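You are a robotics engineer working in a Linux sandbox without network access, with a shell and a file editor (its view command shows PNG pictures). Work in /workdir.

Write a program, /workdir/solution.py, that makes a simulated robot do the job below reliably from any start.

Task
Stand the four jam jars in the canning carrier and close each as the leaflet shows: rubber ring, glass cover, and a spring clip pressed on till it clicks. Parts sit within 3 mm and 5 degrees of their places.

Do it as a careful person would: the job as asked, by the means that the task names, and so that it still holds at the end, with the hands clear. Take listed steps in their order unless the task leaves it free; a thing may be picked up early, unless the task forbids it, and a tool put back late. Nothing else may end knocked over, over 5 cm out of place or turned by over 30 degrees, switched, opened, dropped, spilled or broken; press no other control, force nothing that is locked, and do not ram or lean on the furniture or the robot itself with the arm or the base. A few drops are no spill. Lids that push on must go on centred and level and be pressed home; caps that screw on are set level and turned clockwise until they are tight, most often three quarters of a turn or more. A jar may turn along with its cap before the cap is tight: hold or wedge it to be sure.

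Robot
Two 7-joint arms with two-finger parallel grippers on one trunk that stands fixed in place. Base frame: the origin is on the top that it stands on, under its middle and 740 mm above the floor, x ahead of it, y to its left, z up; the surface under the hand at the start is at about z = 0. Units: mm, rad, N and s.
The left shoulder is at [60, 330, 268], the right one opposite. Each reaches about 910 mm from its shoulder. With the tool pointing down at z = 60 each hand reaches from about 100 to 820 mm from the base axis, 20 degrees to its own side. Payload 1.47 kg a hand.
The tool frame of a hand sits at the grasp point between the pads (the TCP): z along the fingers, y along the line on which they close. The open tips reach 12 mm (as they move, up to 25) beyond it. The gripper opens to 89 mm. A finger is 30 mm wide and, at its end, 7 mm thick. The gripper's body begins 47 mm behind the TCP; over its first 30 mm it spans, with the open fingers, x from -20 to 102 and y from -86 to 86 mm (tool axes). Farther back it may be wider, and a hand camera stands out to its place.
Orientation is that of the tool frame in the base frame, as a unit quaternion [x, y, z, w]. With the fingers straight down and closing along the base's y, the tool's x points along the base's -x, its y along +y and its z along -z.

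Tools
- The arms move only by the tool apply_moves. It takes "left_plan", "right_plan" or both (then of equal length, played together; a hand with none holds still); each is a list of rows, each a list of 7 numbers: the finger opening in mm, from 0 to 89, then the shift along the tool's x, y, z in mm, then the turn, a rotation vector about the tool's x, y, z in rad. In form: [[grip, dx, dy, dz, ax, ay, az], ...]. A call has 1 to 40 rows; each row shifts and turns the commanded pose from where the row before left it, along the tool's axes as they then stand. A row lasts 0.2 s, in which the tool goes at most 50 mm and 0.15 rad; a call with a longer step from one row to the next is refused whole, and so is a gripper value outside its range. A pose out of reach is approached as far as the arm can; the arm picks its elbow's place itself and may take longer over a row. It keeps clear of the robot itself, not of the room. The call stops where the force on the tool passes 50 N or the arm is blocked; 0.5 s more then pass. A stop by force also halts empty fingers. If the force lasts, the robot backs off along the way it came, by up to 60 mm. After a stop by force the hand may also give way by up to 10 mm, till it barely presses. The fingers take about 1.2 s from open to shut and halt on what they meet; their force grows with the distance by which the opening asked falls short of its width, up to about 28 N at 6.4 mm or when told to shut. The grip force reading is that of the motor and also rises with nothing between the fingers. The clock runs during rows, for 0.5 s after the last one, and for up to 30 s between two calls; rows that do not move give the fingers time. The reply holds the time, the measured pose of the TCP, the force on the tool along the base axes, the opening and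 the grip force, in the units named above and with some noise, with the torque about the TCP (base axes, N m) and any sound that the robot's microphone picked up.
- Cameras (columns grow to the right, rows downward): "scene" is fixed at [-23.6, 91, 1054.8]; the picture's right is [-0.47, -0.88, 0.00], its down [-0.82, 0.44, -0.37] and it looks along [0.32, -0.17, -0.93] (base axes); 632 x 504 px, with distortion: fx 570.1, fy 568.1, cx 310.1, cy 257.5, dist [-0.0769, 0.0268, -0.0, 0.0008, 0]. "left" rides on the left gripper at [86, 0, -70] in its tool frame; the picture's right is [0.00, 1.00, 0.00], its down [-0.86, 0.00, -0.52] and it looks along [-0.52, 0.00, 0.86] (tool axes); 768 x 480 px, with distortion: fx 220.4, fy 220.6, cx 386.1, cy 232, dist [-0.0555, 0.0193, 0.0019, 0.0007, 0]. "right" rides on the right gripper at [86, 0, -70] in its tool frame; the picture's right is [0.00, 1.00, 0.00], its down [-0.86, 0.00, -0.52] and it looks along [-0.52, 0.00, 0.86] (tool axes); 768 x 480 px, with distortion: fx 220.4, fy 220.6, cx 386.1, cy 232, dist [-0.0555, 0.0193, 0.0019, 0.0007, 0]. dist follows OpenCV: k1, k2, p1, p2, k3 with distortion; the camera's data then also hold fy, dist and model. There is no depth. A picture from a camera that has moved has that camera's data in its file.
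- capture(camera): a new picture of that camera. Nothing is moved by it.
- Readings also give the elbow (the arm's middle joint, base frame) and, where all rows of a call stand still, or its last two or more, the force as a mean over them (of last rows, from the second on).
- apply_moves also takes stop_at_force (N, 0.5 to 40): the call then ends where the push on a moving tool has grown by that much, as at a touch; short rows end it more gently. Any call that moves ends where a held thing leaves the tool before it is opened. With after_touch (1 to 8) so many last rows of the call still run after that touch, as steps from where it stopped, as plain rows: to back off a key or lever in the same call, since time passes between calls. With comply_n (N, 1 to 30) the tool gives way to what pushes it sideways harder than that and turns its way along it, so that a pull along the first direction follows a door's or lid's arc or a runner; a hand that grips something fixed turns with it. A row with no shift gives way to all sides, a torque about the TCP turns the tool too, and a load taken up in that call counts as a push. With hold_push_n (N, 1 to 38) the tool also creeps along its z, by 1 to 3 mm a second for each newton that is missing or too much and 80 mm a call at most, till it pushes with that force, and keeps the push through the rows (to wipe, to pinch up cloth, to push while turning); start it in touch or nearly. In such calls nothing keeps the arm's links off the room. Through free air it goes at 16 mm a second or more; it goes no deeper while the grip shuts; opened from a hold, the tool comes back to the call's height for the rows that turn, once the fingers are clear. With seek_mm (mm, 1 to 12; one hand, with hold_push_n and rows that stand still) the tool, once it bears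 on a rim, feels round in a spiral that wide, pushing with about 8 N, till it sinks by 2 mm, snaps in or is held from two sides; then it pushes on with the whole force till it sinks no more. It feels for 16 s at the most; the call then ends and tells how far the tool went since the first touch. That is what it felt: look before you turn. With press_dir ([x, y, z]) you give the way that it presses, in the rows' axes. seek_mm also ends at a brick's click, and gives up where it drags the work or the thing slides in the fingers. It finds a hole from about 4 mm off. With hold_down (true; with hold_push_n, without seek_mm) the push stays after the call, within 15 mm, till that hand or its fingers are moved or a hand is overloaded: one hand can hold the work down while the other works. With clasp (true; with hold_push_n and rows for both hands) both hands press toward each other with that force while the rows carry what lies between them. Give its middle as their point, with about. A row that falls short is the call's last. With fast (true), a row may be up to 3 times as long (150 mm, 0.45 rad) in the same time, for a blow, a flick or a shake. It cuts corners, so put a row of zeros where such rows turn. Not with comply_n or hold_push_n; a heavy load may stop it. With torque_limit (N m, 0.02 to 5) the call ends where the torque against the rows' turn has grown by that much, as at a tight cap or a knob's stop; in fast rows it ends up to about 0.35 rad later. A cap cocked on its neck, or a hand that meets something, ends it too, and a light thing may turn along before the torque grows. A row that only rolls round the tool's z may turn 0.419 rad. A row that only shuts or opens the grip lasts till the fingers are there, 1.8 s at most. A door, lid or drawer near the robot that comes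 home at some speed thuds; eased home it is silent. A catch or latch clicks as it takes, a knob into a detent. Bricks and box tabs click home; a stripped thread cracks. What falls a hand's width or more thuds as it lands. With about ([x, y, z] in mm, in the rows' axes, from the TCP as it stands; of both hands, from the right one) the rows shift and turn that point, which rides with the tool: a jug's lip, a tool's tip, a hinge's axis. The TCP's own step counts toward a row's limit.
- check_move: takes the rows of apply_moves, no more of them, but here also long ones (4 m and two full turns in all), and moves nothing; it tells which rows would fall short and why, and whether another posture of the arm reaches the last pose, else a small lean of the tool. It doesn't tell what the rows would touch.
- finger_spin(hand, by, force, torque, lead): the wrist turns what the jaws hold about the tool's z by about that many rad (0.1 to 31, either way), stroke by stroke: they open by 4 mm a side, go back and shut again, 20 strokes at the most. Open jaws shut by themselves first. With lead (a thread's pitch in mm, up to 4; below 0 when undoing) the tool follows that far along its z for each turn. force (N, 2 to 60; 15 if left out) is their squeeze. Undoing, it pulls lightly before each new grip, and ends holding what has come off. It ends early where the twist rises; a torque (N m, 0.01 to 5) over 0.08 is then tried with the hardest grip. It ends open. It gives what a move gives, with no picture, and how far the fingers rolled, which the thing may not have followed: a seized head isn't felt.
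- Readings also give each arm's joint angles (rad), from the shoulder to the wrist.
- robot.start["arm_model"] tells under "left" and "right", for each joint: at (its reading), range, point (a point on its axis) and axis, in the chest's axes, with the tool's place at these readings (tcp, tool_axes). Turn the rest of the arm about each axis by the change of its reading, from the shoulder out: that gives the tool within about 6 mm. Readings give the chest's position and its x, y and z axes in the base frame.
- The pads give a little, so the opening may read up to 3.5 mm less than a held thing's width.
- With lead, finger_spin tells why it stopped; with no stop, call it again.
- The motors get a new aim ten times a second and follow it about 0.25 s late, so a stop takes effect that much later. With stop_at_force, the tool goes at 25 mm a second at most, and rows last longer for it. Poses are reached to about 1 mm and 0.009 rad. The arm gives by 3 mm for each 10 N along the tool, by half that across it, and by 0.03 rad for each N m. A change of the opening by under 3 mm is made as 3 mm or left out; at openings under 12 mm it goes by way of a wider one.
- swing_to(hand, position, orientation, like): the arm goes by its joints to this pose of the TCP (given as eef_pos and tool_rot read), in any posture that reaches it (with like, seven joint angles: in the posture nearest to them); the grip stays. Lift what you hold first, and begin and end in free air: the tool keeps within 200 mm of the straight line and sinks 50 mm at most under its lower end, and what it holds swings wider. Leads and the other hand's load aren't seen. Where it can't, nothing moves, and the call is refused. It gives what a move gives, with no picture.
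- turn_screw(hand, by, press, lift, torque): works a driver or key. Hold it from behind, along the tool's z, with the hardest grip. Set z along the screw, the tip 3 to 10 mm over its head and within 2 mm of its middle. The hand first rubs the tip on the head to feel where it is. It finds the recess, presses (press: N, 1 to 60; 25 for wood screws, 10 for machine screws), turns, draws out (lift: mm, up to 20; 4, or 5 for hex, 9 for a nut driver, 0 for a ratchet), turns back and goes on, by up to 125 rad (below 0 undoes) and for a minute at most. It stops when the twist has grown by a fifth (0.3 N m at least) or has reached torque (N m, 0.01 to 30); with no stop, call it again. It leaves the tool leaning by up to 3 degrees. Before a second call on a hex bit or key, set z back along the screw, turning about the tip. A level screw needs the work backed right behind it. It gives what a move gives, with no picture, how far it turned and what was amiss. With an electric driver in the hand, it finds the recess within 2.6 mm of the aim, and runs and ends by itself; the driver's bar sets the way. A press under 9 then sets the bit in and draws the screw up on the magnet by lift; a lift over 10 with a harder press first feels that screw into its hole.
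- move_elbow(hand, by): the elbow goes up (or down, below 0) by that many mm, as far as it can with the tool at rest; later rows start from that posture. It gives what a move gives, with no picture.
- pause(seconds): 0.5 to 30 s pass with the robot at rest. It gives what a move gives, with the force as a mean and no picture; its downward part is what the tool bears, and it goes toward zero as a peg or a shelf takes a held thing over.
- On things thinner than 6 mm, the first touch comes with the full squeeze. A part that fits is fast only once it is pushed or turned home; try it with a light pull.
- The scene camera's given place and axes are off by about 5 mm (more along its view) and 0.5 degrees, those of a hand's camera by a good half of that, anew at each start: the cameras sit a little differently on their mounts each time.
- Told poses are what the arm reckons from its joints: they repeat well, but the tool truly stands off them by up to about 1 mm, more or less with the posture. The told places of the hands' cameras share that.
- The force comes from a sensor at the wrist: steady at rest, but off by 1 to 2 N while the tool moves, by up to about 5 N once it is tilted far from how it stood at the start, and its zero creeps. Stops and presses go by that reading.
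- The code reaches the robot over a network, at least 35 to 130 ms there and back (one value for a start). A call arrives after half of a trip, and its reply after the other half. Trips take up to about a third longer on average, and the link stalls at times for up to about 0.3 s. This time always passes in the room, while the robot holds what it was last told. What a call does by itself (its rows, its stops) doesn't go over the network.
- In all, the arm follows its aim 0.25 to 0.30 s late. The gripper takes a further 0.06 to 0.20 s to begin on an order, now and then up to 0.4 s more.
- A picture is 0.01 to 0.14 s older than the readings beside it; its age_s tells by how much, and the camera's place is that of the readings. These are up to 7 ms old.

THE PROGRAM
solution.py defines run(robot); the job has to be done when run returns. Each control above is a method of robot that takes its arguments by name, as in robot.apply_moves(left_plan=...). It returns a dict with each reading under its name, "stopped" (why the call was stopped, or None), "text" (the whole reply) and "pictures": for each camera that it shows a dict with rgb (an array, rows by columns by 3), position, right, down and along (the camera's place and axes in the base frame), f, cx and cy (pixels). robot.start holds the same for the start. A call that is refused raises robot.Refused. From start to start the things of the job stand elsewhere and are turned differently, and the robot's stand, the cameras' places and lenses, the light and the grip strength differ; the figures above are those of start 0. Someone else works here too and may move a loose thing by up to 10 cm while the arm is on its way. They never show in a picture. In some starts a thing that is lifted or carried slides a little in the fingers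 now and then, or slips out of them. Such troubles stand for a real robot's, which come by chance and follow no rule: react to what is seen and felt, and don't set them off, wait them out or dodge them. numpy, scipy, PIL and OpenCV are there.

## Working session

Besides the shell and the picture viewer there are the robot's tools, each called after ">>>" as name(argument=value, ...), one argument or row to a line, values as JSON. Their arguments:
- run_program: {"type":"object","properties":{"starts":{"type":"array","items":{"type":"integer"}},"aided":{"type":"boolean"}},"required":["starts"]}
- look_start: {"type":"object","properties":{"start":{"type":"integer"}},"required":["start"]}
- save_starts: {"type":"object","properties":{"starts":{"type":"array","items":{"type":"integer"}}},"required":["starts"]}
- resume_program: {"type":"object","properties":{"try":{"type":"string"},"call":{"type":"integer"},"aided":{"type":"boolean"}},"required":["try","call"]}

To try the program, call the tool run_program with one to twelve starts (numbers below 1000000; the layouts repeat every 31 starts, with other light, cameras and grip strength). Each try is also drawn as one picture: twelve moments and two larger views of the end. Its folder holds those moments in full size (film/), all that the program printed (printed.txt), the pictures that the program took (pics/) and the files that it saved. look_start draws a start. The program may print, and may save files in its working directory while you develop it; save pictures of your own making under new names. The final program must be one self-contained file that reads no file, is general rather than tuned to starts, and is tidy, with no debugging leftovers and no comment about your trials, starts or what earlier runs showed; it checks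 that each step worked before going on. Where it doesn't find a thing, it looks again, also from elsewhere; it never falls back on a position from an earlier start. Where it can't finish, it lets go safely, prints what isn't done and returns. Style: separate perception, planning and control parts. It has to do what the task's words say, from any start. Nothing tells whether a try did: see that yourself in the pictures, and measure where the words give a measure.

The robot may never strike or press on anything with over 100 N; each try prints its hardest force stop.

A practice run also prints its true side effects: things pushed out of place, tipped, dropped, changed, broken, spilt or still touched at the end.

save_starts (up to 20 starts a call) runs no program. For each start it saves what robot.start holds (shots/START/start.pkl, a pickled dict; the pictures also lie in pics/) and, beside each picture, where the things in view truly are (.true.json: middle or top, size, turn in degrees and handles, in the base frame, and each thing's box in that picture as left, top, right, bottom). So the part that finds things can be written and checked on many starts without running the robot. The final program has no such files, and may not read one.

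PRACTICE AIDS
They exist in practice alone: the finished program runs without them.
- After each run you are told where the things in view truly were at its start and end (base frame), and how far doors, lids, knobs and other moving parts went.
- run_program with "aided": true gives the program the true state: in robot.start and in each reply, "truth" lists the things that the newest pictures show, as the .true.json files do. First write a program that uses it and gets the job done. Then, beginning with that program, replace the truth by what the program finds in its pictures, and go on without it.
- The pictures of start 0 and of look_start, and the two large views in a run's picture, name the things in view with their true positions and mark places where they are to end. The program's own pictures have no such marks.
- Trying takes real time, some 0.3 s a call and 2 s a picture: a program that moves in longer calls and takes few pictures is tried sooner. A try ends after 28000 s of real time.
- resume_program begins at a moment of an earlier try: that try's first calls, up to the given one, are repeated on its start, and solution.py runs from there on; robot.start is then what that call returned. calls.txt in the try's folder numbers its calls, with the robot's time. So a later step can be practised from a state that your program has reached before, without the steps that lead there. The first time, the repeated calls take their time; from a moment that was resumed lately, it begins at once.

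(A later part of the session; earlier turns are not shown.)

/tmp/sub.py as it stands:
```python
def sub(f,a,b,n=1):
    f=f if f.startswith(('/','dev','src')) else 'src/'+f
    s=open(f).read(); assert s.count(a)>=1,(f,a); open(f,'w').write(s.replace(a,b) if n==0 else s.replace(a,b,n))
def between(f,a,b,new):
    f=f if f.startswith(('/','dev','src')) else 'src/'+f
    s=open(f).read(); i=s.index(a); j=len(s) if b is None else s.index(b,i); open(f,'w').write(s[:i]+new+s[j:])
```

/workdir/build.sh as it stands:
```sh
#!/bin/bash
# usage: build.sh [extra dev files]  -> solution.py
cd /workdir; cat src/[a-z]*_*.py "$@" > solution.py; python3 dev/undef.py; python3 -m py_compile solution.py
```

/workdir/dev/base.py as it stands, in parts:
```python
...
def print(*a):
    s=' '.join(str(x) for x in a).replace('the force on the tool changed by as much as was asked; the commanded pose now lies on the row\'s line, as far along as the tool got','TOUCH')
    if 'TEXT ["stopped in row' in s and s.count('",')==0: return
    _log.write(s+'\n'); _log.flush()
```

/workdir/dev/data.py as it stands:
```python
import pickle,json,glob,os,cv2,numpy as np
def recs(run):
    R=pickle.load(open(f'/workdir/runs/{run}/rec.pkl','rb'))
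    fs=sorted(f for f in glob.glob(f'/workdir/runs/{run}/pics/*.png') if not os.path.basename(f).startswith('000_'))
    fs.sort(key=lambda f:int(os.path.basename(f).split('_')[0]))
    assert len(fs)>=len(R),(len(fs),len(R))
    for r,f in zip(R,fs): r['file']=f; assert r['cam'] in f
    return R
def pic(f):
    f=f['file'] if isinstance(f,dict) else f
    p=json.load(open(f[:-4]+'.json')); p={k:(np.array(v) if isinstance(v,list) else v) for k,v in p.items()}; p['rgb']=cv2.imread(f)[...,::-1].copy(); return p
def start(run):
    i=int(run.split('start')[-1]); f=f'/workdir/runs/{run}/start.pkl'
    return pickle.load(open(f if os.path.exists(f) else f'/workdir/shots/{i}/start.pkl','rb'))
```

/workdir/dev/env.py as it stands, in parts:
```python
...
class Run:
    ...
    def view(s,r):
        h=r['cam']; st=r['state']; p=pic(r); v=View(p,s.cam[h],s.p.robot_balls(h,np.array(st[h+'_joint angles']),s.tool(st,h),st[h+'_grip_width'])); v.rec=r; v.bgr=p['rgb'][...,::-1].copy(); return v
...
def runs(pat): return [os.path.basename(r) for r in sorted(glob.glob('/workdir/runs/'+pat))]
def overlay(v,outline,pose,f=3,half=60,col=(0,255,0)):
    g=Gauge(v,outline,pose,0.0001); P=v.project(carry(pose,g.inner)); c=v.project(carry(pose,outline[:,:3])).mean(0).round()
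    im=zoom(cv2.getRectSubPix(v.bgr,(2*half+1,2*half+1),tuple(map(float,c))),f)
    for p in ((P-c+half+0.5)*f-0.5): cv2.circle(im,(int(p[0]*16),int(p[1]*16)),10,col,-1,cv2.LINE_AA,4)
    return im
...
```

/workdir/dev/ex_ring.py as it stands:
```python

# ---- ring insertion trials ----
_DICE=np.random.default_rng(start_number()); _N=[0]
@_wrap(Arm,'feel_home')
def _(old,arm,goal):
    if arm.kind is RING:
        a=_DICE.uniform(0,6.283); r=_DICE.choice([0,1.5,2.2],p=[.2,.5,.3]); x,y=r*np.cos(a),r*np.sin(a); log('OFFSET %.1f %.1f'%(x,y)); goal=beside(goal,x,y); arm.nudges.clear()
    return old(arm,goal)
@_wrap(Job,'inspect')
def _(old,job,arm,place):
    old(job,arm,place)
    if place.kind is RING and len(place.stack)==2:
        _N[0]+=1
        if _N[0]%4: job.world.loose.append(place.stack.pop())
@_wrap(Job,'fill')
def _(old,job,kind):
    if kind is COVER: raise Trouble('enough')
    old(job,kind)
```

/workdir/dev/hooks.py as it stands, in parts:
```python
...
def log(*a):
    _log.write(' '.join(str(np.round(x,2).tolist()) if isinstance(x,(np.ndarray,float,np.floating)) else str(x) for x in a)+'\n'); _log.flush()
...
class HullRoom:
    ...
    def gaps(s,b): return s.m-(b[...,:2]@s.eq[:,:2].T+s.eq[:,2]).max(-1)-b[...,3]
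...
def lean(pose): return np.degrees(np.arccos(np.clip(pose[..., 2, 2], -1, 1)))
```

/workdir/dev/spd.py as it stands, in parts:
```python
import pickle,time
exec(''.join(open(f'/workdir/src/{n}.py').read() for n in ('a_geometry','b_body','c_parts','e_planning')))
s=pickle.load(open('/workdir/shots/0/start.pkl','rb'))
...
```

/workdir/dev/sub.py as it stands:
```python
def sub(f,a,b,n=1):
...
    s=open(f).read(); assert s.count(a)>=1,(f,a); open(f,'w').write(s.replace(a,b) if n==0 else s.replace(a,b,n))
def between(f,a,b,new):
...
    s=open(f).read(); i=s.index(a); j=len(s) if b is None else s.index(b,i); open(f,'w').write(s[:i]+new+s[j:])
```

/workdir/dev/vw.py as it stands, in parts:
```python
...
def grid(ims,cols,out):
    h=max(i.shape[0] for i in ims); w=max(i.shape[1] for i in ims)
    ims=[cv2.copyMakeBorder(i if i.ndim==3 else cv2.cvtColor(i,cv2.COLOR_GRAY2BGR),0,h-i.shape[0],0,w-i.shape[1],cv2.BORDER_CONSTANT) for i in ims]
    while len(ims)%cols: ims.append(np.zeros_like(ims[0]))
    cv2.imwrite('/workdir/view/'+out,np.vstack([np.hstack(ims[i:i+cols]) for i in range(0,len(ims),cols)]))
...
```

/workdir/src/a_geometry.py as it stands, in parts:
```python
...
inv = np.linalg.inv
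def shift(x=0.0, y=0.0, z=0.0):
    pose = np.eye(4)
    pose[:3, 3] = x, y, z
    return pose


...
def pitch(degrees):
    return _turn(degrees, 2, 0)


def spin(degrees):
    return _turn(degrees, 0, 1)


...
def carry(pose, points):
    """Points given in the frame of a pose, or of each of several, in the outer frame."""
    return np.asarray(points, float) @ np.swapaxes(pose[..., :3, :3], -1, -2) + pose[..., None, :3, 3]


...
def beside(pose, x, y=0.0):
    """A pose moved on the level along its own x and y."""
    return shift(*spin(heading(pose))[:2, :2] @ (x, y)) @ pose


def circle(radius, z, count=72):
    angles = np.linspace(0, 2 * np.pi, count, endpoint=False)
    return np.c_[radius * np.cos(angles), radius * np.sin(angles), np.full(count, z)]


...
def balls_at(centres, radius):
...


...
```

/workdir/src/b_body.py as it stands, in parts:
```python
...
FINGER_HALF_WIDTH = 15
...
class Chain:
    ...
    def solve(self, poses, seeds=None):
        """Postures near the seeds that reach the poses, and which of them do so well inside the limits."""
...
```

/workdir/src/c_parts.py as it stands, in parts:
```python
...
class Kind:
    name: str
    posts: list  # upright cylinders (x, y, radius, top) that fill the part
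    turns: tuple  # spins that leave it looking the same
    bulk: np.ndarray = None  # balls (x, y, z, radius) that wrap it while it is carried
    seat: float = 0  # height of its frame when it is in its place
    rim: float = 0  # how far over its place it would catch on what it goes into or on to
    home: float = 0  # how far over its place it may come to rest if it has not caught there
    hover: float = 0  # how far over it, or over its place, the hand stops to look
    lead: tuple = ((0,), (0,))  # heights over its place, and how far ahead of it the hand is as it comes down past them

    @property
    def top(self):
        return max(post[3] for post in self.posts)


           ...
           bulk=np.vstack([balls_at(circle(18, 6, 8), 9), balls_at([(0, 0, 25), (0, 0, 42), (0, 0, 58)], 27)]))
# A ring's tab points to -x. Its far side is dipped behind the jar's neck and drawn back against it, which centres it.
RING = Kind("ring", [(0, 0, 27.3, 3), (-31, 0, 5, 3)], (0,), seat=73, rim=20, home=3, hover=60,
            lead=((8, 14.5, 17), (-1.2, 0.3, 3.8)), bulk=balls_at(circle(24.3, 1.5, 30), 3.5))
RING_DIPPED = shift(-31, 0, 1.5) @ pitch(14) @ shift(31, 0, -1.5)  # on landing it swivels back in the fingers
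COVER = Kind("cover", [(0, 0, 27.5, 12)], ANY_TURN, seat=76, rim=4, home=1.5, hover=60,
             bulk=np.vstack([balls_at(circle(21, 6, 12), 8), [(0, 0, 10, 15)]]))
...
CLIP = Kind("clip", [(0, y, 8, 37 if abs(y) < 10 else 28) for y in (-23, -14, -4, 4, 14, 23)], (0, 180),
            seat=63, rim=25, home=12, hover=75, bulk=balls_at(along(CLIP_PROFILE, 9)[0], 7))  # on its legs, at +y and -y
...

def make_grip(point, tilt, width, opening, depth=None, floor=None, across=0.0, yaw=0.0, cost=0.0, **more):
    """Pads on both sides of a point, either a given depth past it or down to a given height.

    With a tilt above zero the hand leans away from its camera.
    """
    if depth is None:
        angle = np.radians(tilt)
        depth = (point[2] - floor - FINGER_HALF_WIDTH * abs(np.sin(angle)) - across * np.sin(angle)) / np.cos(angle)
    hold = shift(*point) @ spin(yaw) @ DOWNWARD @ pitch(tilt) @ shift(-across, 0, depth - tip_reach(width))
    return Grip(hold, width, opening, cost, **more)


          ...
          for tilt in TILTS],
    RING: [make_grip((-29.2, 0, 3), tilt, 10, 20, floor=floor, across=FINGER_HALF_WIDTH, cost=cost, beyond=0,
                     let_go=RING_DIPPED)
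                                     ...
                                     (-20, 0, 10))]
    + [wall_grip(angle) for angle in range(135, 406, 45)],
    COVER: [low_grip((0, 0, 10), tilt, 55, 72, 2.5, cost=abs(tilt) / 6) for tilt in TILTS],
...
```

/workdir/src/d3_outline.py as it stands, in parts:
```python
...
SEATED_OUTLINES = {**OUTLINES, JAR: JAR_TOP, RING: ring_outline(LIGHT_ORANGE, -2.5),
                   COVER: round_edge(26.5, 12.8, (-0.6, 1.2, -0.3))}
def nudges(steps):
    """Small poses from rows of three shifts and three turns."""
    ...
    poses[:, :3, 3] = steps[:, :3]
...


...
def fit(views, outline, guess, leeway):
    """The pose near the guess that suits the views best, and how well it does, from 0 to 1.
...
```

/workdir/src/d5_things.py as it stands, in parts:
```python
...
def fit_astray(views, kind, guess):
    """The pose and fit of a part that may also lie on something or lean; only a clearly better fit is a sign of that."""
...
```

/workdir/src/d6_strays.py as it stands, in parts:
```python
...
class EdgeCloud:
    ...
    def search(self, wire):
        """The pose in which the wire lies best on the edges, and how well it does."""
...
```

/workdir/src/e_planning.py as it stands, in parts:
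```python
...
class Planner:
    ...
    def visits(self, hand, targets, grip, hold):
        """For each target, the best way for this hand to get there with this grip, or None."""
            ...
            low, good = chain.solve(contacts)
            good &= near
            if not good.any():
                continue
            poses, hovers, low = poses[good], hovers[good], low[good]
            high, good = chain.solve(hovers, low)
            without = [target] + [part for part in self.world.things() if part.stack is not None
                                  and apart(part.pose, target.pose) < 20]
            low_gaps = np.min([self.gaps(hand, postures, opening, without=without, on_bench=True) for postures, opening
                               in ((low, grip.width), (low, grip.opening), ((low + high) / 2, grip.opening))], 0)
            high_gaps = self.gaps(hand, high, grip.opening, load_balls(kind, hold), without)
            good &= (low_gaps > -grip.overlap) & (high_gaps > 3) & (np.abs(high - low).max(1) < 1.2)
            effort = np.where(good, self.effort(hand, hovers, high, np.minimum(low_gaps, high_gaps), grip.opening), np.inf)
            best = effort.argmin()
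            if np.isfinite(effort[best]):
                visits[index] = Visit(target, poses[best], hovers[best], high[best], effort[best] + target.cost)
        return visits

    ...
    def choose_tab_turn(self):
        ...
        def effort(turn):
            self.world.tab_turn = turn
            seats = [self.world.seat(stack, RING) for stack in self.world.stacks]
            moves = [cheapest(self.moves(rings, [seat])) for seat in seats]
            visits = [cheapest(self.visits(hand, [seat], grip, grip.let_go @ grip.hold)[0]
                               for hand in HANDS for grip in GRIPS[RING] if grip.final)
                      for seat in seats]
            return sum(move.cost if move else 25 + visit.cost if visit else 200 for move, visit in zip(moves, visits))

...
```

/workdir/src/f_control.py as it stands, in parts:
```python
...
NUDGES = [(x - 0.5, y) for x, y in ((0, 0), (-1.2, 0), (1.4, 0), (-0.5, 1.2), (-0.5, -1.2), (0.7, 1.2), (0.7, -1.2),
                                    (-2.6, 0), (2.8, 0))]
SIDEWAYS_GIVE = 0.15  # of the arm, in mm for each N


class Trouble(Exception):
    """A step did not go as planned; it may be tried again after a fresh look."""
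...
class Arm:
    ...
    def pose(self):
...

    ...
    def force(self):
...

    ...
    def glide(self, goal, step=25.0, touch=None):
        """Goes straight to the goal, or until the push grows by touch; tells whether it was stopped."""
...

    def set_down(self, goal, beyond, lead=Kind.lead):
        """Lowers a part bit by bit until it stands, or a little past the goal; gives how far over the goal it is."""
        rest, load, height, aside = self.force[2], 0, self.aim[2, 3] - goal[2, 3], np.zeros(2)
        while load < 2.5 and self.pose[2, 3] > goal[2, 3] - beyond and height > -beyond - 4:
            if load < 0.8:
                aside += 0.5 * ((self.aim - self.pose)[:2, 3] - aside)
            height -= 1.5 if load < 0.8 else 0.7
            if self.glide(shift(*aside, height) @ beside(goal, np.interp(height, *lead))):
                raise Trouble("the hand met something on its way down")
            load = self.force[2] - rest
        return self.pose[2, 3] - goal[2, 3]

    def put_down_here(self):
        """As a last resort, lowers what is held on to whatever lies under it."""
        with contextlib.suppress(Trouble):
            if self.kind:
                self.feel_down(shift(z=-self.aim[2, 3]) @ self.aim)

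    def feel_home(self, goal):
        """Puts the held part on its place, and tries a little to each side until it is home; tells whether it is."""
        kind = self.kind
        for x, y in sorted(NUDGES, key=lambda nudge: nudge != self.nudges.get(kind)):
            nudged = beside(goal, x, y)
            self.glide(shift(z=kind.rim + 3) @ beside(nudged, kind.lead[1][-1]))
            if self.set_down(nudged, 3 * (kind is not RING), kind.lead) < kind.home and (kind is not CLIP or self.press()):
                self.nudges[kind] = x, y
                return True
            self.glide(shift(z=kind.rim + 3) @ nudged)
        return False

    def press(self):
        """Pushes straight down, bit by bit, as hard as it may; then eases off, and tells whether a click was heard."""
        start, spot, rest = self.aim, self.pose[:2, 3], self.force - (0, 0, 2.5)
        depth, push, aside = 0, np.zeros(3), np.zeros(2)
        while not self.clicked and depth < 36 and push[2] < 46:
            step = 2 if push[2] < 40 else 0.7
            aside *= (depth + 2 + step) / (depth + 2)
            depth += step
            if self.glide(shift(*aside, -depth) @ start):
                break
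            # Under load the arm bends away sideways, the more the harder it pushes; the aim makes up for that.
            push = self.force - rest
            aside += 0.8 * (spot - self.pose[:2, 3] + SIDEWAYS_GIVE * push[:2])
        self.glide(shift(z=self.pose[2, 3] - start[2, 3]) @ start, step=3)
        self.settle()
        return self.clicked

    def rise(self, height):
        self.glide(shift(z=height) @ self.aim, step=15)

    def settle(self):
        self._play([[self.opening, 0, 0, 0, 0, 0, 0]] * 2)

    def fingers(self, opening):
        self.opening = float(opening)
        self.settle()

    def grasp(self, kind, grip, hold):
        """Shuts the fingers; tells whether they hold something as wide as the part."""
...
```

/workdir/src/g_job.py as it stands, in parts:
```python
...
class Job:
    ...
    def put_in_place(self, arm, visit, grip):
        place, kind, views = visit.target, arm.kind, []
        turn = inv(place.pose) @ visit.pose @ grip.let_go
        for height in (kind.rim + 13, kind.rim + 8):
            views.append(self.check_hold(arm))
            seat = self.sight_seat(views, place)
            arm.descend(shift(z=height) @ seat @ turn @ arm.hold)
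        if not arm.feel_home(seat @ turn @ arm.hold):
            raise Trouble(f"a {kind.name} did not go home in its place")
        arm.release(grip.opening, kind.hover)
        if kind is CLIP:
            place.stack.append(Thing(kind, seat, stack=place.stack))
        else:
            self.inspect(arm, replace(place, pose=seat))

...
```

```bash
cd /workdir && cat > dev/rings2.py <<'EOF'
"rings2 PAT : load profile while a level ring goes over the neck"
import sys,glob,re,numpy as np
for d in sorted(sum((glob.glob('/workdir/runs/'+p) for p in sys.argv[1:]),[])):
    try: L=open(d+'/log.txt').read().split('\n')
    except: continue
    cur=None
    for i,l in enumerate(L):
        if l.startswith('MOVE'):
            w=l.split(); cur=dict(n=i+1,s=w[1][0]+w[w.index('tilt')+1]+'*'*('73.0] ->' in l),tries=[],pts=[]) if w[2]=='ring' and 'seat' in w else None
        if cur is None: continue
        m=re.match(r'(\d+) apply . \[([^\]]*)\] F \[([^\]]*)\]',l)
        if m: cur['pts'].append((eval(m[2]),eval(m[3])))
        if 'capture' in l: cur['pts']=[]
        if l.startswith('HIGH ring'):
            h=float(l.split()[2]); P=cur['pts']; z0=P[-1][0][2]-h; k=max(j for j,p in enumerate(P) if p[0][2]-z0>9.3 or j==0); f0=np.array(P[k][1])
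            if h<3: cur['tries'].append('['+' '.join('%.0f:%.1f'%(p[0][2]-z0,p[1][2]-f0[2]) for p in P[k+1:] if p[1][2]-f0[2]>0.55)+']')
            else: cur['tries'].append('%.0f'%h)
            cur['pts']=[]
        if l.startswith(('PLACED','ASKEW','TROUBLE')):
            s=' '.join(cur['tries'])
            if l[0]!='P' or re.search(r'[2-9]:',s) or len(cur['tries'])>1: print(d[-3:],cur['s'],s[:130],l[:30] if l[0]=='T' else l[:1])
            else: print('.',end='')
            cur=None
EOF
python3 dev/rings2.py '024*' '025*' '027*' '023*' '022*'
```

```text
....t35 l8 [4:1.4 0:2.1 0:4.8] P
t35 l20 [5:1.4 4:1.5 -0:4.0] P
..t38 l8 6 [0:0.7 0:2.9] P
t38 l8 [3:2.1 3:1.9 1:1.9 0:2.4 0:3.1] P
.....t41 r8 5 [6:1.4 5:2.3 5:2.3 2:0.7 0:1.6 0:2.6] P
t42 r8 [7:0.6 6:1.9 6:1.8 5:1.9 3:1.8 3:1.5 2:1.3 2:1.6 1:2.1 1:1.8 0:2.6] P
t42 r20 [6:0.9 5:1.3 5:1.6 4:1.6 3:0.6 -0:1.0] P
t42 r8 [4:0.6 0:4.1] P
t42 r8 [5:1.0 0:2.3 0:4.6] P
.t46 r20 [6:1.8 -0:2.0] P
..t47 r8 5 [7:0.6 6:2.1 5:2.3 5:2.2 3:1.8 3:2.2 2:2.3 2:2.3 1:2.8] P
t47 r20 [6:1.4 5:0.9 3:0.6 1:0.8 1:1.2 0:0.8 -0:1.6] P
t47 r8 [5:0.6 5:1.4 4:1.4 0:2.4 0:2.5] P
t47 r8 [7:0.7 6:0.8 6:1.6 5:1.8 5:1.6 -0:1.4] P
...t68 r32 [5:0.9 -1:0.6] P
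.t69 l8 5 [7:0.7 6:1.0 5:1.8 5:2.4 4:2.4 3:0.7 2:1.0 1:0.9 -0:1.6] P
....t73 r8 [6:1.0 6:1.0 5:1.8 4:0.6 0:0.7 0:2.8] P
.t74 r20 [4:0.6 3:0.8 2:0.7 1:0.6 -0:3.4] P
t74 r8 [4:1.8 4:2.2 2:2.2 2:1.9 2:2.2 1:2.2 0:2.4 0:3.4] P
t74 r8 6 6 7 [1:4.5] P
t74 r8 [7:2.1 6:1.7 1:2.8] P
t85 l8 [4:0.7 0:3.2] P
t85 l20 [5:2.1 5:1.9 4:2.2 2:2.3 2:1.8 1:2.6] A
t85 l20* [5:0.7 2:0.6 1:0.6 -0:5.5] P
t85 l8 [9:0.6 7:1.5 7:1.4 1:1.7 0:1.6 -0:1.5] P
t85 l32 [6:0.7 4:1.3 3:1.2 -0:2.2] P
....t92 l8  TROUBLE the arm fell short of 
.t92 l8  TROUBLE the arm fell short of 
t92 l20 [5:2.0 5:1.9 4:2.2 2:0.7 -0:1.7] P
t92 l8  TROUBLE the arm fell short of 
t92 l20  TROUBLE the arm refused a swin
t92 r32 6 [1:6.4] P
t92 l20  TROUBLE the arm refused a swin
t92 r32  TROUBLE the arm refused a swin
t92 l32  TROUBLE the arm refused a swin
t92 r32  TROUBLE the arm refused a swin
t92 l20  TROUBLE the arm refused a swin
t92 l32  TROUBLE the arm refused a swin
t92 r32  TROUBLE the arm refused a swin
t92 l20  TROUBLE the arm refused a swin
t92 r32  TROUBLE the arm refused a swin
t92 l32  TROUBLE the arm refused a swin
t92 r32  TROUBLE the arm refused a swin
t92 l20  TROUBLE the arm refused a swin
t92 r32  TROUBLE the arm refused a swin
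t92 l32  TROUBLE the arm refused a swin
t92 r32  TROUBLE the arm refused a swin
t92 l20  TROUBLE the arm refused a swin
t92 l32  TROUBLE the arm refused a swin
t92 r32  TROUBLE the arm refused a swin
t92 l20  TROUBLE the arm refused a swin
t92 r32  TROUBLE the arm refused a swin
t92 l32  TROUBLE the arm refused a swin
t92 r32  TROUBLE the arm refused a swin
t92 l20  TROUBLE the arm refused a swin
t92 r32  TROUBLE the arm refused a swin
t92 l32  TROUBLE the arm refused a swin
t92 r32  TROUBLE the arm refused a swin
t92 l20  TROUBLE the arm refused a swin
t92 l32  TROUBLE the arm refused a swin
t92 r32  TROUBLE the arm refused a swin
t92 r32  TROUBLE the arm refused a swin
t92 l20  TROUBLE the arm refused a swin
t92 l32  TROUBLE the arm refused a swin
t92 r32  TROUBLE the arm refused a swin
.101 l20  TROUBLE a ring is not quite wh
.101 l8  TROUBLE a ring is not quite wh
.101 l8  TROUBLE a ring is not quite wh
101 l8 [5:2.0 0:4.4] P
102 r8 [6:1.5 6:1.8 5:1.6 4:1.7 3:1.4 3:1.9 -0:3.4] P
102 r20 [7:0.6 5:2.0 4:1.1] P
102 r8 [4:1.1 3:0.7 0:1.1 0:1.0 0:2.8] P
.115 r8 [5:1.9 4:2.0] P
115 r20 [] A
115 r32*  TROUBLE a ring is not quite wh
115 r20* [4:0.7 3:1.1 2:1.1 2:1.3 1:1.1 0:1.6 0:2.5] P
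........123 l8  TROUBLE the arm fell short of 
..t94 l8 [3:2.1 3:1.9 1:1.1 1:1.8 1:1.6 -0:2.7] P
......t95 l8 5 [0:1.9 0:6.0] P
t96 l8 6 [0:2.8] P
.t96 l8 5 [0:4.3] P
t96 l8 6 [5:1.5 0:2.4 0:4.9] P
106 r8 6 [0:2.2 0:3.1] P
106 r20 6 [0:1.1 0:3.1] P
106 r8 [6:0.8 6:2.4 6:2.4 0:4.6] P
106 l8 [4:0.6 -0:0.8] P
107 r20 6 [1:2.1 0:6.1] P
107 r20 6 [1:2.9] P
107 r8 6 [1:2.7] P
107 r8 6 [2:2.6] P
110 l8 6 4 6 6 [1:4.0] P
110 l8 6 [6:0.7 5:1.2 0:1.0 0:2.4 0:3.8] A
110 l20* [5:2.1 0:3.2] P
110 r8 6 [5:1.4 -0:4.4] P
110 r20 6 [0:5.1] P
111 r8 [5:1.5 5:1.7 3:1.9 3:2.0 3:2.0 2:1.7 1:2.0 -0:3.0] P
111 r8 [4:0.9 -0:1.0] P
111 r8 [4:1.6 4:1.5 3:1.5 1:1.3 0:1.4 -1:1.3] P
111 r20 [4:0.8] P
112 r8 [6:1.5 0:2.4 0:4.0] P
.112 r20 6 [5:1.8 4:1.7 1:1.4 1:2.6] P
112 r8 6 [0:2.5] P
113 r8 [6:1.2 1:1.7 1:2.8] P
.113 r8 [6:1.4 6:1.5 5:1.7 0:2.4 0:2.4 0:5.7] P
.114 l20 [4:0.7 3:0.6] P
114 l20 [6:0.8 5:1.7 5:1.6 4:1.7 3:1.6 3:2.0 2:2.0 2:2.0 -0:1.6] P
114 l8 [6:0.6 -0:1.3] P
..117 l20 [5:1.0 0:3.2] P
.117 l8 6 [0:2.7] P
134 l8 [6:1.1 6:1.9 5:2.1 0:3.2] P
.134 l8  TROUBLE a ring slipped out (dr
134 r8 [4:1.3 4:1.2 -0:0.9] P
135 r20 3 [5:2.3 4:2.1 3:2.3 2:1.1 2:2.3 2:2.4 0:2.4 0:2.5] A
135 r32*  TROUBLE a ring is not quite wh
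135 r32*  TROUBLE a ring is not where it
135 r32*  TROUBLE a ring is not quite wh
135 r32*  TROUBLE a ring is not where it
135 r20 4 4 4 3 3 3 3 7 8 TROUBLE a ring did not go home
135 r20  TROUBLE a ring slipped out of 
135 r20 [7:0.9 6:2.1 6:1.8 5:1.9 4:2.1 4:1.9 3:2.0 2:1.8 2:1.9 1:1.3 -0:1.6] A
135 r20* [3:1.3 3:1.1 2:1.5 2:1.9 1:1.9 0:2.4 0:6.5] P
135 r20 [7:0.6 6:2.3 6:1.8 5:1.9 4:1.8 3:2.0 3:1.9 2:2.0 2:1.9 1:1.3 1:1.9 0:1.7 -1:2.5] A
135 r32*  TROUBLE a ring is not quite wh
135 r32*  TROUBLE a ring is not where it
135 l8 [6:0.6 4:0.8 3:0.8 3:0.9 2:2.4] TROUBLE a ring is not in its p
135 r8  TROUBLE a ring is not quite wh
135 r20 4 [4:0.8 2:2.3 2:2.3 1:2.1 0:2.2 -0:2.2] P
.136 r20 [6:0.6 5:2.2 4:1.8 3:1.6 3:1.5 1:1.8 1:2.0 1:2.2 -1:0.9] P
136 r8 4 4 [3:1.8 2:2.1 2:2.5] P
136 r8 6 7 6 5 6 [3:2.8] P
136 r8  TROUBLE a ring slipped out (dr
..139 r8 [7:1.1 1:1.9 1:2.0 0:2.3 0:4.9] P
.140 r8  TROUBLE a ring is not quite wh
140 r8 8 6 8 6 7 7 7 [1:2.0 0:4.1] P
140 r10 [5:1.1 -0:2.2] P
..150 l8 [4:0.9 0:0.6 0:2.8] P
..150 l8 7 6 6 7 [8:0.6 1:0.6 0:5.1] P
153 l8 5 [-0:2.8] P
153 l20 [4:0.9 4:1.4] P
153 l8 [5:0.8 -0:1.7] P
153 l8 [5:1.0 -0:1.1] P
```

```bash
cd /workdir && cp -r src /tmp/src_029 && cat src/a_geometry.py && cat dev/simring.py && cat dev/sub.py && cat dev/env.py
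```

```text
"""Stand four jam jars in the canning carrier and close each with ring, cover and clip.

The file has five parts: geometry, the robot's body, perception, planning and control.
Lengths are in mm; angles are in degrees, except for those of the joints.
"""
import contextlib
import copy
import functools
import heapq
import itertools
from dataclasses import dataclass, field, replace

import cv2
import numpy as np
from scipy import ndimage
from scipy.optimize import least_squares
from scipy.spatial import ConvexHull, cKDTree
from scipy.spatial.transform import Rotation

# ======================================================================================
# Geometry: poses are 4 x 4 matrices; a part's frame lies in the middle of its underside
# ======================================================================================

inv = np.linalg.inv


def shift(x=0.0, y=0.0, z=0.0):
    pose = np.eye(4)
    pose[:3, 3] = x, y, z
    return pose


def _turn(degrees, i, j):
    c, s = np.cos(np.radians(degrees)), np.sin(np.radians(degrees))
    pose = np.eye(4)
    pose[i, i], pose[i, j], pose[j, i], pose[j, j] = c, -s, s, c
    return pose


def roll(degrees):
    return _turn(degrees, 1, 2)


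def pitch(degrees):
    return _turn(degrees, 2, 0)


def spin(degrees):
    return _turn(degrees, 0, 1)


def rigid(position, rotation):
    pose = shift(*position)
    pose[:3, :3] = rotation.as_matrix()
    return pose


def carry(pose, points):
    """Points given in the frame of a pose, or of each of several, in the outer frame."""
    return np.asarray(points, float) @ np.swapaxes(pose[..., :3, :3], -1, -2) + pose[..., None, :3, 3]


def heading(pose):
    return np.degrees(np.arctan2(pose[1, 0], pose[0, 0]))


def wrap(degrees, period=360):
    return (degrees + period / 2) % period - period / 2


def apart(a, b):
    """Distance between two poses as seen from above."""
    return float(np.hypot(*(a[:2, 3] - b[:2, 3])))


def misfit(a, b):
    """How far two upright poses are apart, and by how much their headings differ."""
    return apart(a, b), abs(wrap(heading(a) - heading(b)))


def beside(pose, x, y=0.0):
    """A pose moved on the level along its own x and y."""
    return shift(*spin(heading(pose))[:2, :2] @ (x, y)) @ pose


def circle(radius, z, count=72):
    angles = np.linspace(0, 2 * np.pi, count, endpoint=False)
    return np.c_[radius * np.cos(angles), radius * np.sin(angles), np.full(count, z)]


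def along(corners, spacing=1.5):
    """Points spread along a line through the corners, and the line's direction at each."""
    corners = np.array(corners, float)
    points, directions = [], []
    for a, b in zip(corners, corners[1:]):
        count = max(1, round(np.linalg.norm(b - a) / spacing))
        points += [a + (b - a) * (index + 0.5) / count for index in range(count)]
        directions += [(b - a) / np.linalg.norm(b - a)] * count
    return np.array(points), np.array(directions)


def balls_at(centres, radius):
    return np.c_[centres, np.full(len(centres), radius)]


def placed_balls(poses, balls):
    balls = np.asarray(balls, float)
    centres = carry(poses, balls[:, :3])
    return np.concatenate([centres, np.broadcast_to(balls[:, 3:], centres.shape[:-1] + (1,))], -1)


def ball_gaps(balls, others):
    """For each set of balls, its least distance from the other balls."""
    a, b = balls.astype(np.float32), np.swapaxes(others, -1, -2).astype(np.float32)
    squares = ((a[..., :3] ** 2).sum(-1, keepdims=True) + (b[..., :3, :] ** 2).sum(-2, keepdims=True)
               - 2 * a[..., :3] @ b[..., :3, :])
    return (np.sqrt(np.maximum(squares, 0)) - a[..., 3:] - b[..., 3:, :]).min((1, 2))


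NO_BALLS = np.zeros((0, 4))
DOWNWARD = roll(180)  # fingers straight down, camera on the side of +x

"offline planning of the ring step on the true layouts"
exec(open('/workdir/dev/simplan.py').read().split("if __name__")[0])
for i in map(int,sys.argv[1:]):
    s,w,p=setup(i); out=[]
    w.loose=[t for t in w.loose if t.kind is not JAR]
    for st in w.stacks: st.append(w.seat(st,JAR))
    p.choose_tab_turn()
    for it in range(12):
        if not w.missing(RING): break
        things,seats=w.work_for(RING); m=p.next_move(things,seats)
        while m and not p.can_carry(m): out.append('x'); m=p.next_move(things,seats)
        p.shunned.clear()
        if m is None: out.append('FAIL'); break
        p.working=m.hand; w.loose.remove(m.pick.target); st=m.place.target.stack; (w.loose if st is None else st).append(Thing(RING,m.place.pose,stack=st))
        t=m.grip.let_go@m.grip.hold
        out.append('%s%d%s(%d)'%(m.hand[0],np.degrees(np.arcsin(t[0,2])).round() if m.grip.final else 99,'>'*(st is None),m.cost))
    print(i,' '.join(out),flush=True)
def sub(f,a,b,n=1):
    f=f if f.startswith(('/','dev','src')) else '/workdir/src/'+f+'.py'*(not f.endswith('.py'))
    s=open(f).read(); assert s.count(a)>=1,(f,a); open(f,'w').write(s.replace(a,b) if n==0 else s.replace(a,b,n))
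def between(f,a,b,new):
    f=f if f.startswith(('/','dev','src')) else '/workdir/src/'+f+'.py'*(not f.endswith('.py'))
    s=open(f).read(); i=s.index(a); j=len(s) if b is None else s.index(b,i); open(f,'w').write(s[:i]+new+s[j:])
import os,glob,time,sys
os.chdir('/tmp'); sys.path[:0]=['/workdir/dev','/workdir']
from vw import grid,zoom
from data import *
exec(''.join(open(f).read() for f in sorted(glob.glob('/workdir/src/[a-z]*_*.py'))))
exec(open('/workdir/dev/hooks.py').read())
DEBUG=False
np.set_printoptions(precision=2,suppress=True,linewidth=170)
class Run:
    def __init__(s,run):
        s.name=run; s.R=recs(run); s.start=start(run); s.w=World(); s.p=Planner(s.start,s.w)
        for h in HANDS: s.p.rest(h,s.p.parking[h][1])
        s.cam={h:HandCamera(pic(f'/workdir/runs/{run}/pics/000_{h}.png'),s.tool(s.start,h)) for h in HANDS}
        f=f'/workdir/runs/{run}/cal.pkl'
        if os.path.exists(f):
            for h,c in pickle.load(open(f,'rb')).items(): s.cam[h].correction=c
    def tool(s,st,h): return rigid(st[h+'_eef_pos'],Rotation.from_quat(st[h+'_tool_rot']))
    def view(s,r):
        h=r['cam']; st=r['state']; p=pic(r); v=View(p,s.cam[h],s.p.robot_balls(h,np.array(st[h+'_joint angles']),s.tool(st,h),st[h+'_grip_width'])); v.rec=r; v.bgr=p['rgb'][...,::-1].copy(); return v
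    def views(s,tag,h=None): return [s.view(r) for r in s.R if r['tag'].startswith(tag) and h in (None,r['cam'])]
    def truth(s,tag='survey'):
        d={}
        for r in s.R:
            if r['tag'].startswith(tag):
                for t in r['truth'] or []: d[(t['name'],tuple(t['centre']))]=t
        return [t for t in map(from_truth,d.values()) if t]
def runs(pat): return [os.path.basename(r) for r in sorted(glob.glob('/workdir/runs/'+pat))]
def overlay(v,outline,pose,f=3,half=60,col=(0,255,0)):
    g=Gauge(v,outline,pose,0.0001); P=v.project(carry(pose,g.inner)); c=v.project(carry(pose,outline[:,:3])).mean(0).round()
    im=zoom(cv2.getRectSubPix(v.bgr,(2*half+1,2*half+1),tuple(map(float,c))),f)
    for p in ((P-c+half+0.5)*f-0.5): cv2.circle(im,(int(p[0]*16),int(p[1]*16)),10,col,-1,cv2.LINE_AA,4)
    return im
def old(r,n):
    a,b=n.split('/'); L=pickle.load(open(f'/workdir/runs/{a}_start0/{b}.pkl','rb')); h=list(L['pictures'])[0]; p=L['pictures'][h]
    tool=told_pose(p)@inv(r.cam[h].mount); v=View(p,r.cam[h],placed_balls(tool,hand_balls(L.get(h+'_grip_width',60)))); v.bgr=p['rgb'][...,::-1].copy(); v.truth=L.get('truth'); return v
```

```bash
cd /workdir && cat > /tmp/ed.py <<'EOF'
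exec(open('/workdir/dev/sub.py').read())
sub('c_parts',"""    lead: tuple = ((0,), (0,))  # heights over its place, and how far ahead of it the hand is as it comes down past them
""","")
between('c_parts',"# A ring's tab points to -x.","COVER = Kind","""RING = Kind("ring", [(0, 0, 27.3, 3), (-31, 0, 5, 3)], (0,), seat=73, rim=7, home=3, hover=55,
            bulk=balls_at(circle(24.3, 1.5, 30), 3.5))  # its tab points to -x
""")
between('c_parts',"    RING: [make_grip((-29.2","    + [wall_grip","""    RING: [make_grip((-29.2, 0, 3), tilt, 10, 20, floor=floor, across=FINGER_HALF_WIDTH, cost=cost, beyond=0)
           for tilt, floor, cost in ((0, -3, 0), (-8, -3.5, 0), (-18, -3.5, 3), (10, -7.5, 3), (-32, -3.5, 6),
                                     (0, 0, 7), (-8, 0, 7), (-20, 0, 9))]
""")
sub('c_parts',"def make_grip(",'''def dipped(lead, height, dip=14):
    """A ring over its place, its far side so far ahead of that and so high, and its tab raised."""
    return shift(27.3 + lead, 0, height) @ pitch(dip) @ shift(-27.3)


def make_grip(''')
between('f_control',"    def set_down(","    def put_down_here",'''    def set_down(self, goal, beyond=0, firmly=2.5):
        """Lowers a part bit by bit until it stands, or a little past the goal; gives how far over the goal it is."""
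        rest, load, height, aside = self.force[2], 0, self.aim[2, 3] - goal[2, 3], np.zeros(2)
        while load < firmly and self.pose[2, 3] > goal[2, 3] - beyond and height > -beyond - 4:
            if load < TOUCH:
                aside += 0.5 * ((self.aim - self.pose)[:2, 3] - aside)
            height -= 1.5 if load < TOUCH else 0.7
            if self.glide(shift(*aside, height) @ goal):
                raise Trouble("the hand met something on its way down")
            load = self.force[2] - rest
        return self.pose[2, 3] - goal[2, 3]

''')
between('f_control',"    def feel_home(","    def press(",'''    def feel_home(self, goal):
        """Puts the held part on its place, and tries a little to each side until it is home; tells whether it is."""
        kind = self.kind
        for x, y in sorted(NUDGES, key=lambda nudge: nudge != self.nudges.get(kind)):
            nudged = beside(goal, x, y)
            self.glide(shift(z=kind.rim + 3) @ nudged)
            if kind is RING:
                home = self.hook_on(nudged @ inv(self.hold))
            else:
                home = self.set_down(nudged, beyond=3) < kind.home and (kind is not CLIP or self.press())
            if home:
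                self.nudges[kind] = x, y
                return True
            self.glide(shift(z=kind.rim + 3) @ nudged)
        return False

    def hook_on(self, seat):
        """Dips a ring's far side behind the jar's neck and draws it back till it touches there, which centres it.

        Then lowers its tab, and tells whether the ring has come down all round.
        """
        def give_way(ring):
            nonlocal seat
            self.glide(seat @ ring @ self.hold)
            push = self.force - rest
            if np.hypot(*push[:2]) > TOUCH:
                seat = shift(*1.5 * SIDEWAYS_GIVE * push[:2]) @ seat
            return push @ seat[:3, :3]

        self.glide(seat @ dipped(3.5, RING.rim + 2) @ self.hold)
        self.settle()
        rest = self.force
        height = 2 + self.set_down(seat @ dipped(3.5, 1) @ self.hold, firmly=TOUCH)
        for lead in np.arange(3.5, -2, -0.75):
            if give_way(dipped(lead, height))[0] > TOUCH:
                break
        return (all(give_way(dipped(lead, height, dip))[2] < 2 * TOUCH for dip in range(12, -1, -2))
                and self.set_down(seat @ shift(lead) @ self.hold) < RING.home)

''')
sub('f_control',"SIDEWAYS_GIVE = 0.15  # of the arm, in mm for each N\n","SIDEWAYS_GIVE = 0.15  # of the arm, in mm for each N\nTOUCH = 0.8  # the least force that the arm at rest feels for sure, in N\n")
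sub('g_job',"turn = inv(place.pose) @ visit.pose @ grip.let_go","turn = inv(place.pose) @ visit.pose")
sub('e_planning',"self.visits(hand, [seat], grip, grip.let_go @ grip.hold)[0]","self.visits(hand, [seat], grip, grip.hold)[0]")
sub('e_planning',"""            low_gaps = np.min([self.gaps(hand, postures, opening, without=without, on_bench=True) for postures, opening
                               in ((low, grip.width), (low, grip.opening), ((low + high) / 2, grip.opening))], 0)
""","""            stages = [(low, grip.width), (low, grip.opening), ((low + high) / 2, grip.opening)]
            if kind is RING and target.stack is not None:
                leaning, reached = chain.solve(poses @ dipped(0, 0) @ hold, low)
                good &= reached
                stages.append((leaning, grip.width))
            low_gaps = np.min([self.gaps(hand, *stage, without=without, on_bench=True) for stage in stages], 0)
""")
EOF
python3 /tmp/ed.py && ./build.sh dev/hooks.py dev/live.py dev/ex_ring.py && (python3 dev/simring.py $(seq 0 15) > /tmp/a.txt & python3 dev/simring.py $(seq 16 30) > /tmp/b.txt; wait; cat /tmp/a.txt /tmp/b.txt)
```

```text
0 r-18(9) r-18(8) r-8(2) r0(2)
1 r-18(8) r-18(8) r0(2) r0(2)
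2 l-18(9) l-18(8) l0(2) l0(2)
3 r-18(9) r-18(8) r0(2) r0(2)
4 r-18(8) r-18(8) r-8(2) r0(2)
5 r-18(8) r-18(7) r-8(2) r0(2)
6 r-18(9) r-18(8) r0(2) r-32(14)
7 r-18(8) r-18(7) r0(2) l-8(4)
8 r-18(9) r-18(8) r0(2) r0(2)
9 r-18(9) r-18(8) r0(2) r-32(14)
10 r-18(8) r-18(7) r-8(2) r0(2)
11 r-18(8) r-18(7) r-8(2) r-8(2)
12 r-18(9) r-18(8) r-8(2) r-8(4)
13 r-18(9) r-18(8) l-8(4) l0(3)
14 r-18(9) r-18(8) r-8(3) r0(2)
15 r-18(9) r-18(8) r0(2) r0(2)
16 r-8(10) r10(14) r99>(24) r0(8) r99>(24) r0(8)
17 r-18(9) l-18(9) l0(2) r-20(12)
18 r-18(8) r-18(8) r-8(2) r-18(5)
19 r-18(8) r-18(8) r-8(2) r0(2)
20 r-18(9) r-18(8) r0(2) r-20(13)
21 r-18(8) r-18(7) r-8(2) r-8(2)
22 r-18(8) r-18(7) r-18(6) r-20(15)
23 r-18(9) r-8(8) r0(3) r0(3)
24 r-18(9) r-18(8) r0(2) r0(2)
25 r-18(8) r-18(7) r-8(2) r0(2)
26 r-18(8) r-18(7) r0(2) r0(2)
27 r-18(9) r-18(8) r-8(3) r0(3)
28 r-18(9) r-18(8) r0(2) r0(2)
29 r-18(8) r-18(7) r0(2) r-8(2)
30 r-18(9) r-32(10) l-8(9) l99>(25) l0(9)
```

```bash
cd /workdir && cat > /tmp/t1.py <<'EOF'
exec(open('/workdir/dev/env.py').read())
for name in runs('029*'):
    r=Run(name); N=pickle.load(open(f'/workdir/runs/{name}/notes.pkl','rb'))
    for n in N:
        if n['kind']=='RING' and n['seated'] and n['nv']>=2 and n['what']=='see ' and n['truth'] and n['guess'][2,3]>60:
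            V=[r.view(x) for x in r.R[n['rec']-n['nv']+1:n['rec']+1]]
            t=n['truth']; c=lambda p:(carry(p,[(-4,0,1.5)])[0]-t['centre']).round(1)
            t0=time.time(); p,s=fit_astray(V,RING,n['guess'])
            print(name[-3:],n['rec'],n['nv'],'truth tilt',t['tilt'],'z',t['centre'][2],'| level',c(n['pose']),round(n['score'],2),'| astray',c(p),'lean %.0f'%lean(p),round(s,2),'%.1fs'%(time.time()-t0),flush=True)
EOF
python3 /tmp/t1.py 2>&1 | tail -50
```

```text
157 76 3 truth tilt 0 z 75.0 | level [ 0.7 -1.4 -0.5] 0.51 | astray [ 0.6 -1.4 -0.5] lean 0 0.51 3.6s
157 100 3 truth tilt 0 z 75.0 | level [ 1.3 -0.5 -0.5] 0.5 | astray [ 1.3 -0.5 -0.5] lean 0 0.51 3.3s
157 129 3 truth tilt 0 z 75.0 | level [ 1.3 -0.7 -0.5] 0.52 | astray [ 1.3 -0.7 -0.5] lean 0 0.52 3.4s
157 190 2 truth tilt 15 z 80.0 | level [ 0.2 -0.3 -5.5] 0.48 | astray [ 0.2 -0.3 -5.5] lean 0 0.48 2.8s
157 206 2 truth tilt 15 z 80.0 | level [ 5.1 -6.  -5.5] 0.42 | astray [ 5.1 -6.1 -5.5] lean 0 0.42 2.6s
157 223 2 truth tilt 15 z 80.0 | level [ 4.1 -3.6 -5.5] 0.4 | astray [ 4.1 -3.5 -5.5] lean 0 0.4 2.6s
157 240 2 truth tilt 15 z 80.0 | level [ 3.7 -4.3 -5.5] 0.39 | astray [ 3.7 -4.3 -5.5] lean 0 0.39 2.4s
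159 127 3 truth tilt 0 z 75.0 | level [-0.2 -1.2 -0.5] 0.49 | astray [-0.2 -1.2 -0.5] lean 0 0.49 3.1s
159 158 3 truth tilt 9 z 78.0 | level [-1.1 -1.6 -3.5] 0.51 | astray [-1.1 -1.6 -3.5] lean 0 0.51 3.2s
159 165 3 truth tilt 11 z 78.0 | level [ 0.5 -1.3 -3.5] 0.5 | astray [ 0.6 -1.4 -3.5] lean 0 0.51 3.9s
159 177 3 truth tilt 18 z 77.0 | level [ 0.7 -0.1 -2.5] 0.38 | astray [-0.2 -0.4 -2.4] lean 13 0.48 4.3s
159 194 2 truth tilt 22 z 76.0 | level [ 0.9 -0.2 -1.5] 0.4 | astray [ 0.9 -0.2 -1.5] lean 0 0.4 2.9s
159 211 2 truth tilt 22 z 76.0 | level [ 0.9 -0.2 -1.5] 0.39 | astray [-0.3 -0.4 -3.9] lean 17 0.46 3.1s
161 57 3 truth tilt 0 z 75.0 | level [ 0.4  1.6 -0.5] 0.47 | astray [ 0.4  1.6 -0.5] lean 0 0.47 3.1s
166 63 3 truth tilt 0 z 75.0 | level [ 0.2  0.1 -0.5] 0.5 | astray [ 0.2  0.1 -0.5] lean 0 0.51 3.7s
166 85 3 truth tilt 16 z 77.0 | level [ 1.9  0.5 -2.5] 0.35 | astray [ 1.9  0.5 -2.5] lean 0 0.36 3.9s
166 105 2 truth tilt 11 z 78.0 | level [-79.6   0.8  -3.5] 0.12 | astray [-79.6   0.8  -3.5] lean 0 0.12 3.0s
166 107 2 truth tilt 11 z 78.0 | level [-0.5 -0.4 -3.5] 0.53 | astray [-0.5 -0.4 -3.5] lean 0 0.53 2.4s
166 109 2 truth tilt 11 z 78.0 | level [-79.1 -84.6  -3.5] 0.12 | astray [-79.1 -84.6  -3.5] lean 0 0.12 2.6s
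166 111 2 truth tilt 11 z 78.0 | level [ 12.  -87.1  -3.5] 0.07 | astray [ 17.3 -86.9   4.8] lean 0 0.08 2.6s
```

```bash
cd /workdir && cat > /tmp/t1.py <<'EOF'
exec(open('/workdir/dev/env.py').read())
ims=[]
for name in runs('029*'):
    r=Run(name); N=pickle.load(open(f'/workdir/runs/{name}/notes.pkl','rb'))
    for n in N:
        if n['kind']=='RING' and n['seated'] and n['nv']>=2 and n['what']=='see ' and n['truth'] and n['guess'][2,3]>60 and n['score']>0.3:
            V=[r.view(x) for x in r.R[n['rec']-n['nv']+1:n['rec']+1]]
            t=n['truth']; c=lambda p:(carry(p,[(-4,0,1.5)])[0]-t['centre']).round(1)
            t0=time.time(); O=SEATED_OUTLINES[RING]
            F=[fit(V,O,n['pose']@spin(a)@dipped(0,0,11)@spin(-a),(5,5,0,0,0,0)) for a in range(0,360,60)]
            p,s=max(F,key=lambda f:f[1]); p,s=fit(V,O,p,(3,3,3,8,8,5))
            print(name[-3:],n['rec'],n['nv'],'truth tilt',t['tilt'],'z',t['centre'][2],'| level',c(n['pose']),round(n['score'],2),'| astray',c(p),'lean %.0f'%lean(p),round(s,2),'%.1fs'%(time.time()-t0),flush=True)
            if t['tilt'] and len(ims)<16: ims+=[overlay(v,O,p,f=2,half=55) for v in V[-2:]]
cv2.imwrite('/workdir/view/a.png',grid(ims,4))
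EOF
python3 /tmp/t1.py 2>&1 | tail -50
```

```text
157 76 3 truth tilt 0 z 75.0 | level [ 0.7 -1.4 -0.5] 0.51 | astray [ 0.9 -1.9  2.2] lean 6 0.49 2.6s
157 100 3 truth tilt 0 z 75.0 | level [ 1.3 -0.5 -0.5] 0.5 | astray [ 1.4 -0.9  1.8] lean 6 0.49 2.0s
157 129 3 truth tilt 0 z 75.0 | level [ 1.3 -0.7 -0.5] 0.52 | astray [ 1.8 -0.9  1.6] lean 5 0.49 3.1s
157 190 2 truth tilt 15 z 80.0 | level [ 0.2 -0.3 -5.5] 0.48 | astray [ 0.6 -0.5 -0.6] lean 13 0.51 1.6s
157 206 2 truth tilt 15 z 80.0 | level [ 5.1 -6.  -5.5] 0.42 | astray [ 5.2 -6.6 -2.3] lean 13 0.43 2.0s
157 223 2 truth tilt 15 z 80.0 | level [ 4.1 -3.6 -5.5] 0.4 | astray [ 4.8 -3.6 -2.5] lean 15 0.43 1.8s
157 240 2 truth tilt 15 z 80.0 | level [ 3.7 -4.3 -5.5] 0.39 | astray [ 4.4 -4.1 -2.7] lean 16 0.42 2.1s
159 127 3 truth tilt 0 z 75.0 | level [-0.2 -1.2 -0.5] 0.49 | astray [ 0.  -1.2  1.6] lean 7 0.45 3.1s
159 158 3 truth tilt 9 z 78.0 | level [-1.1 -1.6 -3.5] 0.51 | astray [-0.6 -1.6  0. ] lean 10 0.51 2.8s
159 165 3 truth tilt 11 z 78.0 | level [ 0.5 -1.3 -3.5] 0.5 | astray [-0.2 -1.2 -0.1] lean 11 0.54 3.0s
159 177 3 truth tilt 18 z 77.0 | level [ 0.7 -0.1 -2.5] 0.38 | astray [-0.2 -0.4  0.1] lean 17 0.52 3.1s
159 194 2 truth tilt 22 z 76.0 | level [ 0.9 -0.2 -1.5] 0.4 | astray [-0.3 -0.6  0.9] lean 20 0.49 2.2s
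159 211 2 truth tilt 22 z 76.0 | level [ 0.9 -0.2 -1.5] 0.39 | astray [-0.3 -0.5  0.6] lean 19 0.49 2.2s
161 57 3 truth tilt 0 z 75.0 | level [ 0.4  1.6 -0.5] 0.47 | astray [0.7 2.6 1.7] lean 5 0.39 3.5s
166 63 3 truth tilt 0 z 75.0 | level [ 0.2  0.1 -0.5] 0.5 | astray [0.4 0.1 1.6] lean 6 0.47 3.1s
166 85 3 truth tilt 16 z 77.0 | level [ 1.9  0.5 -2.5] 0.35 | astray [0.5 0.8 1.1] lean 15 0.48 2.8s
166 107 2 truth tilt 11 z 78.0 | level [-0.5 -0.4 -3.5] 0.53 | astray [-0.  -0.   0.2] lean 11 0.53 1.8s
Traceback (most recent call last):
  File "/tmp/t1.py", line 14, in <module>
    cv2.imwrite('/workdir/view/a.png',grid(ims,4))
                                      ~~~~^^^^^^^
TypeError: grid() missing 1 required positional argument: 'out'
```

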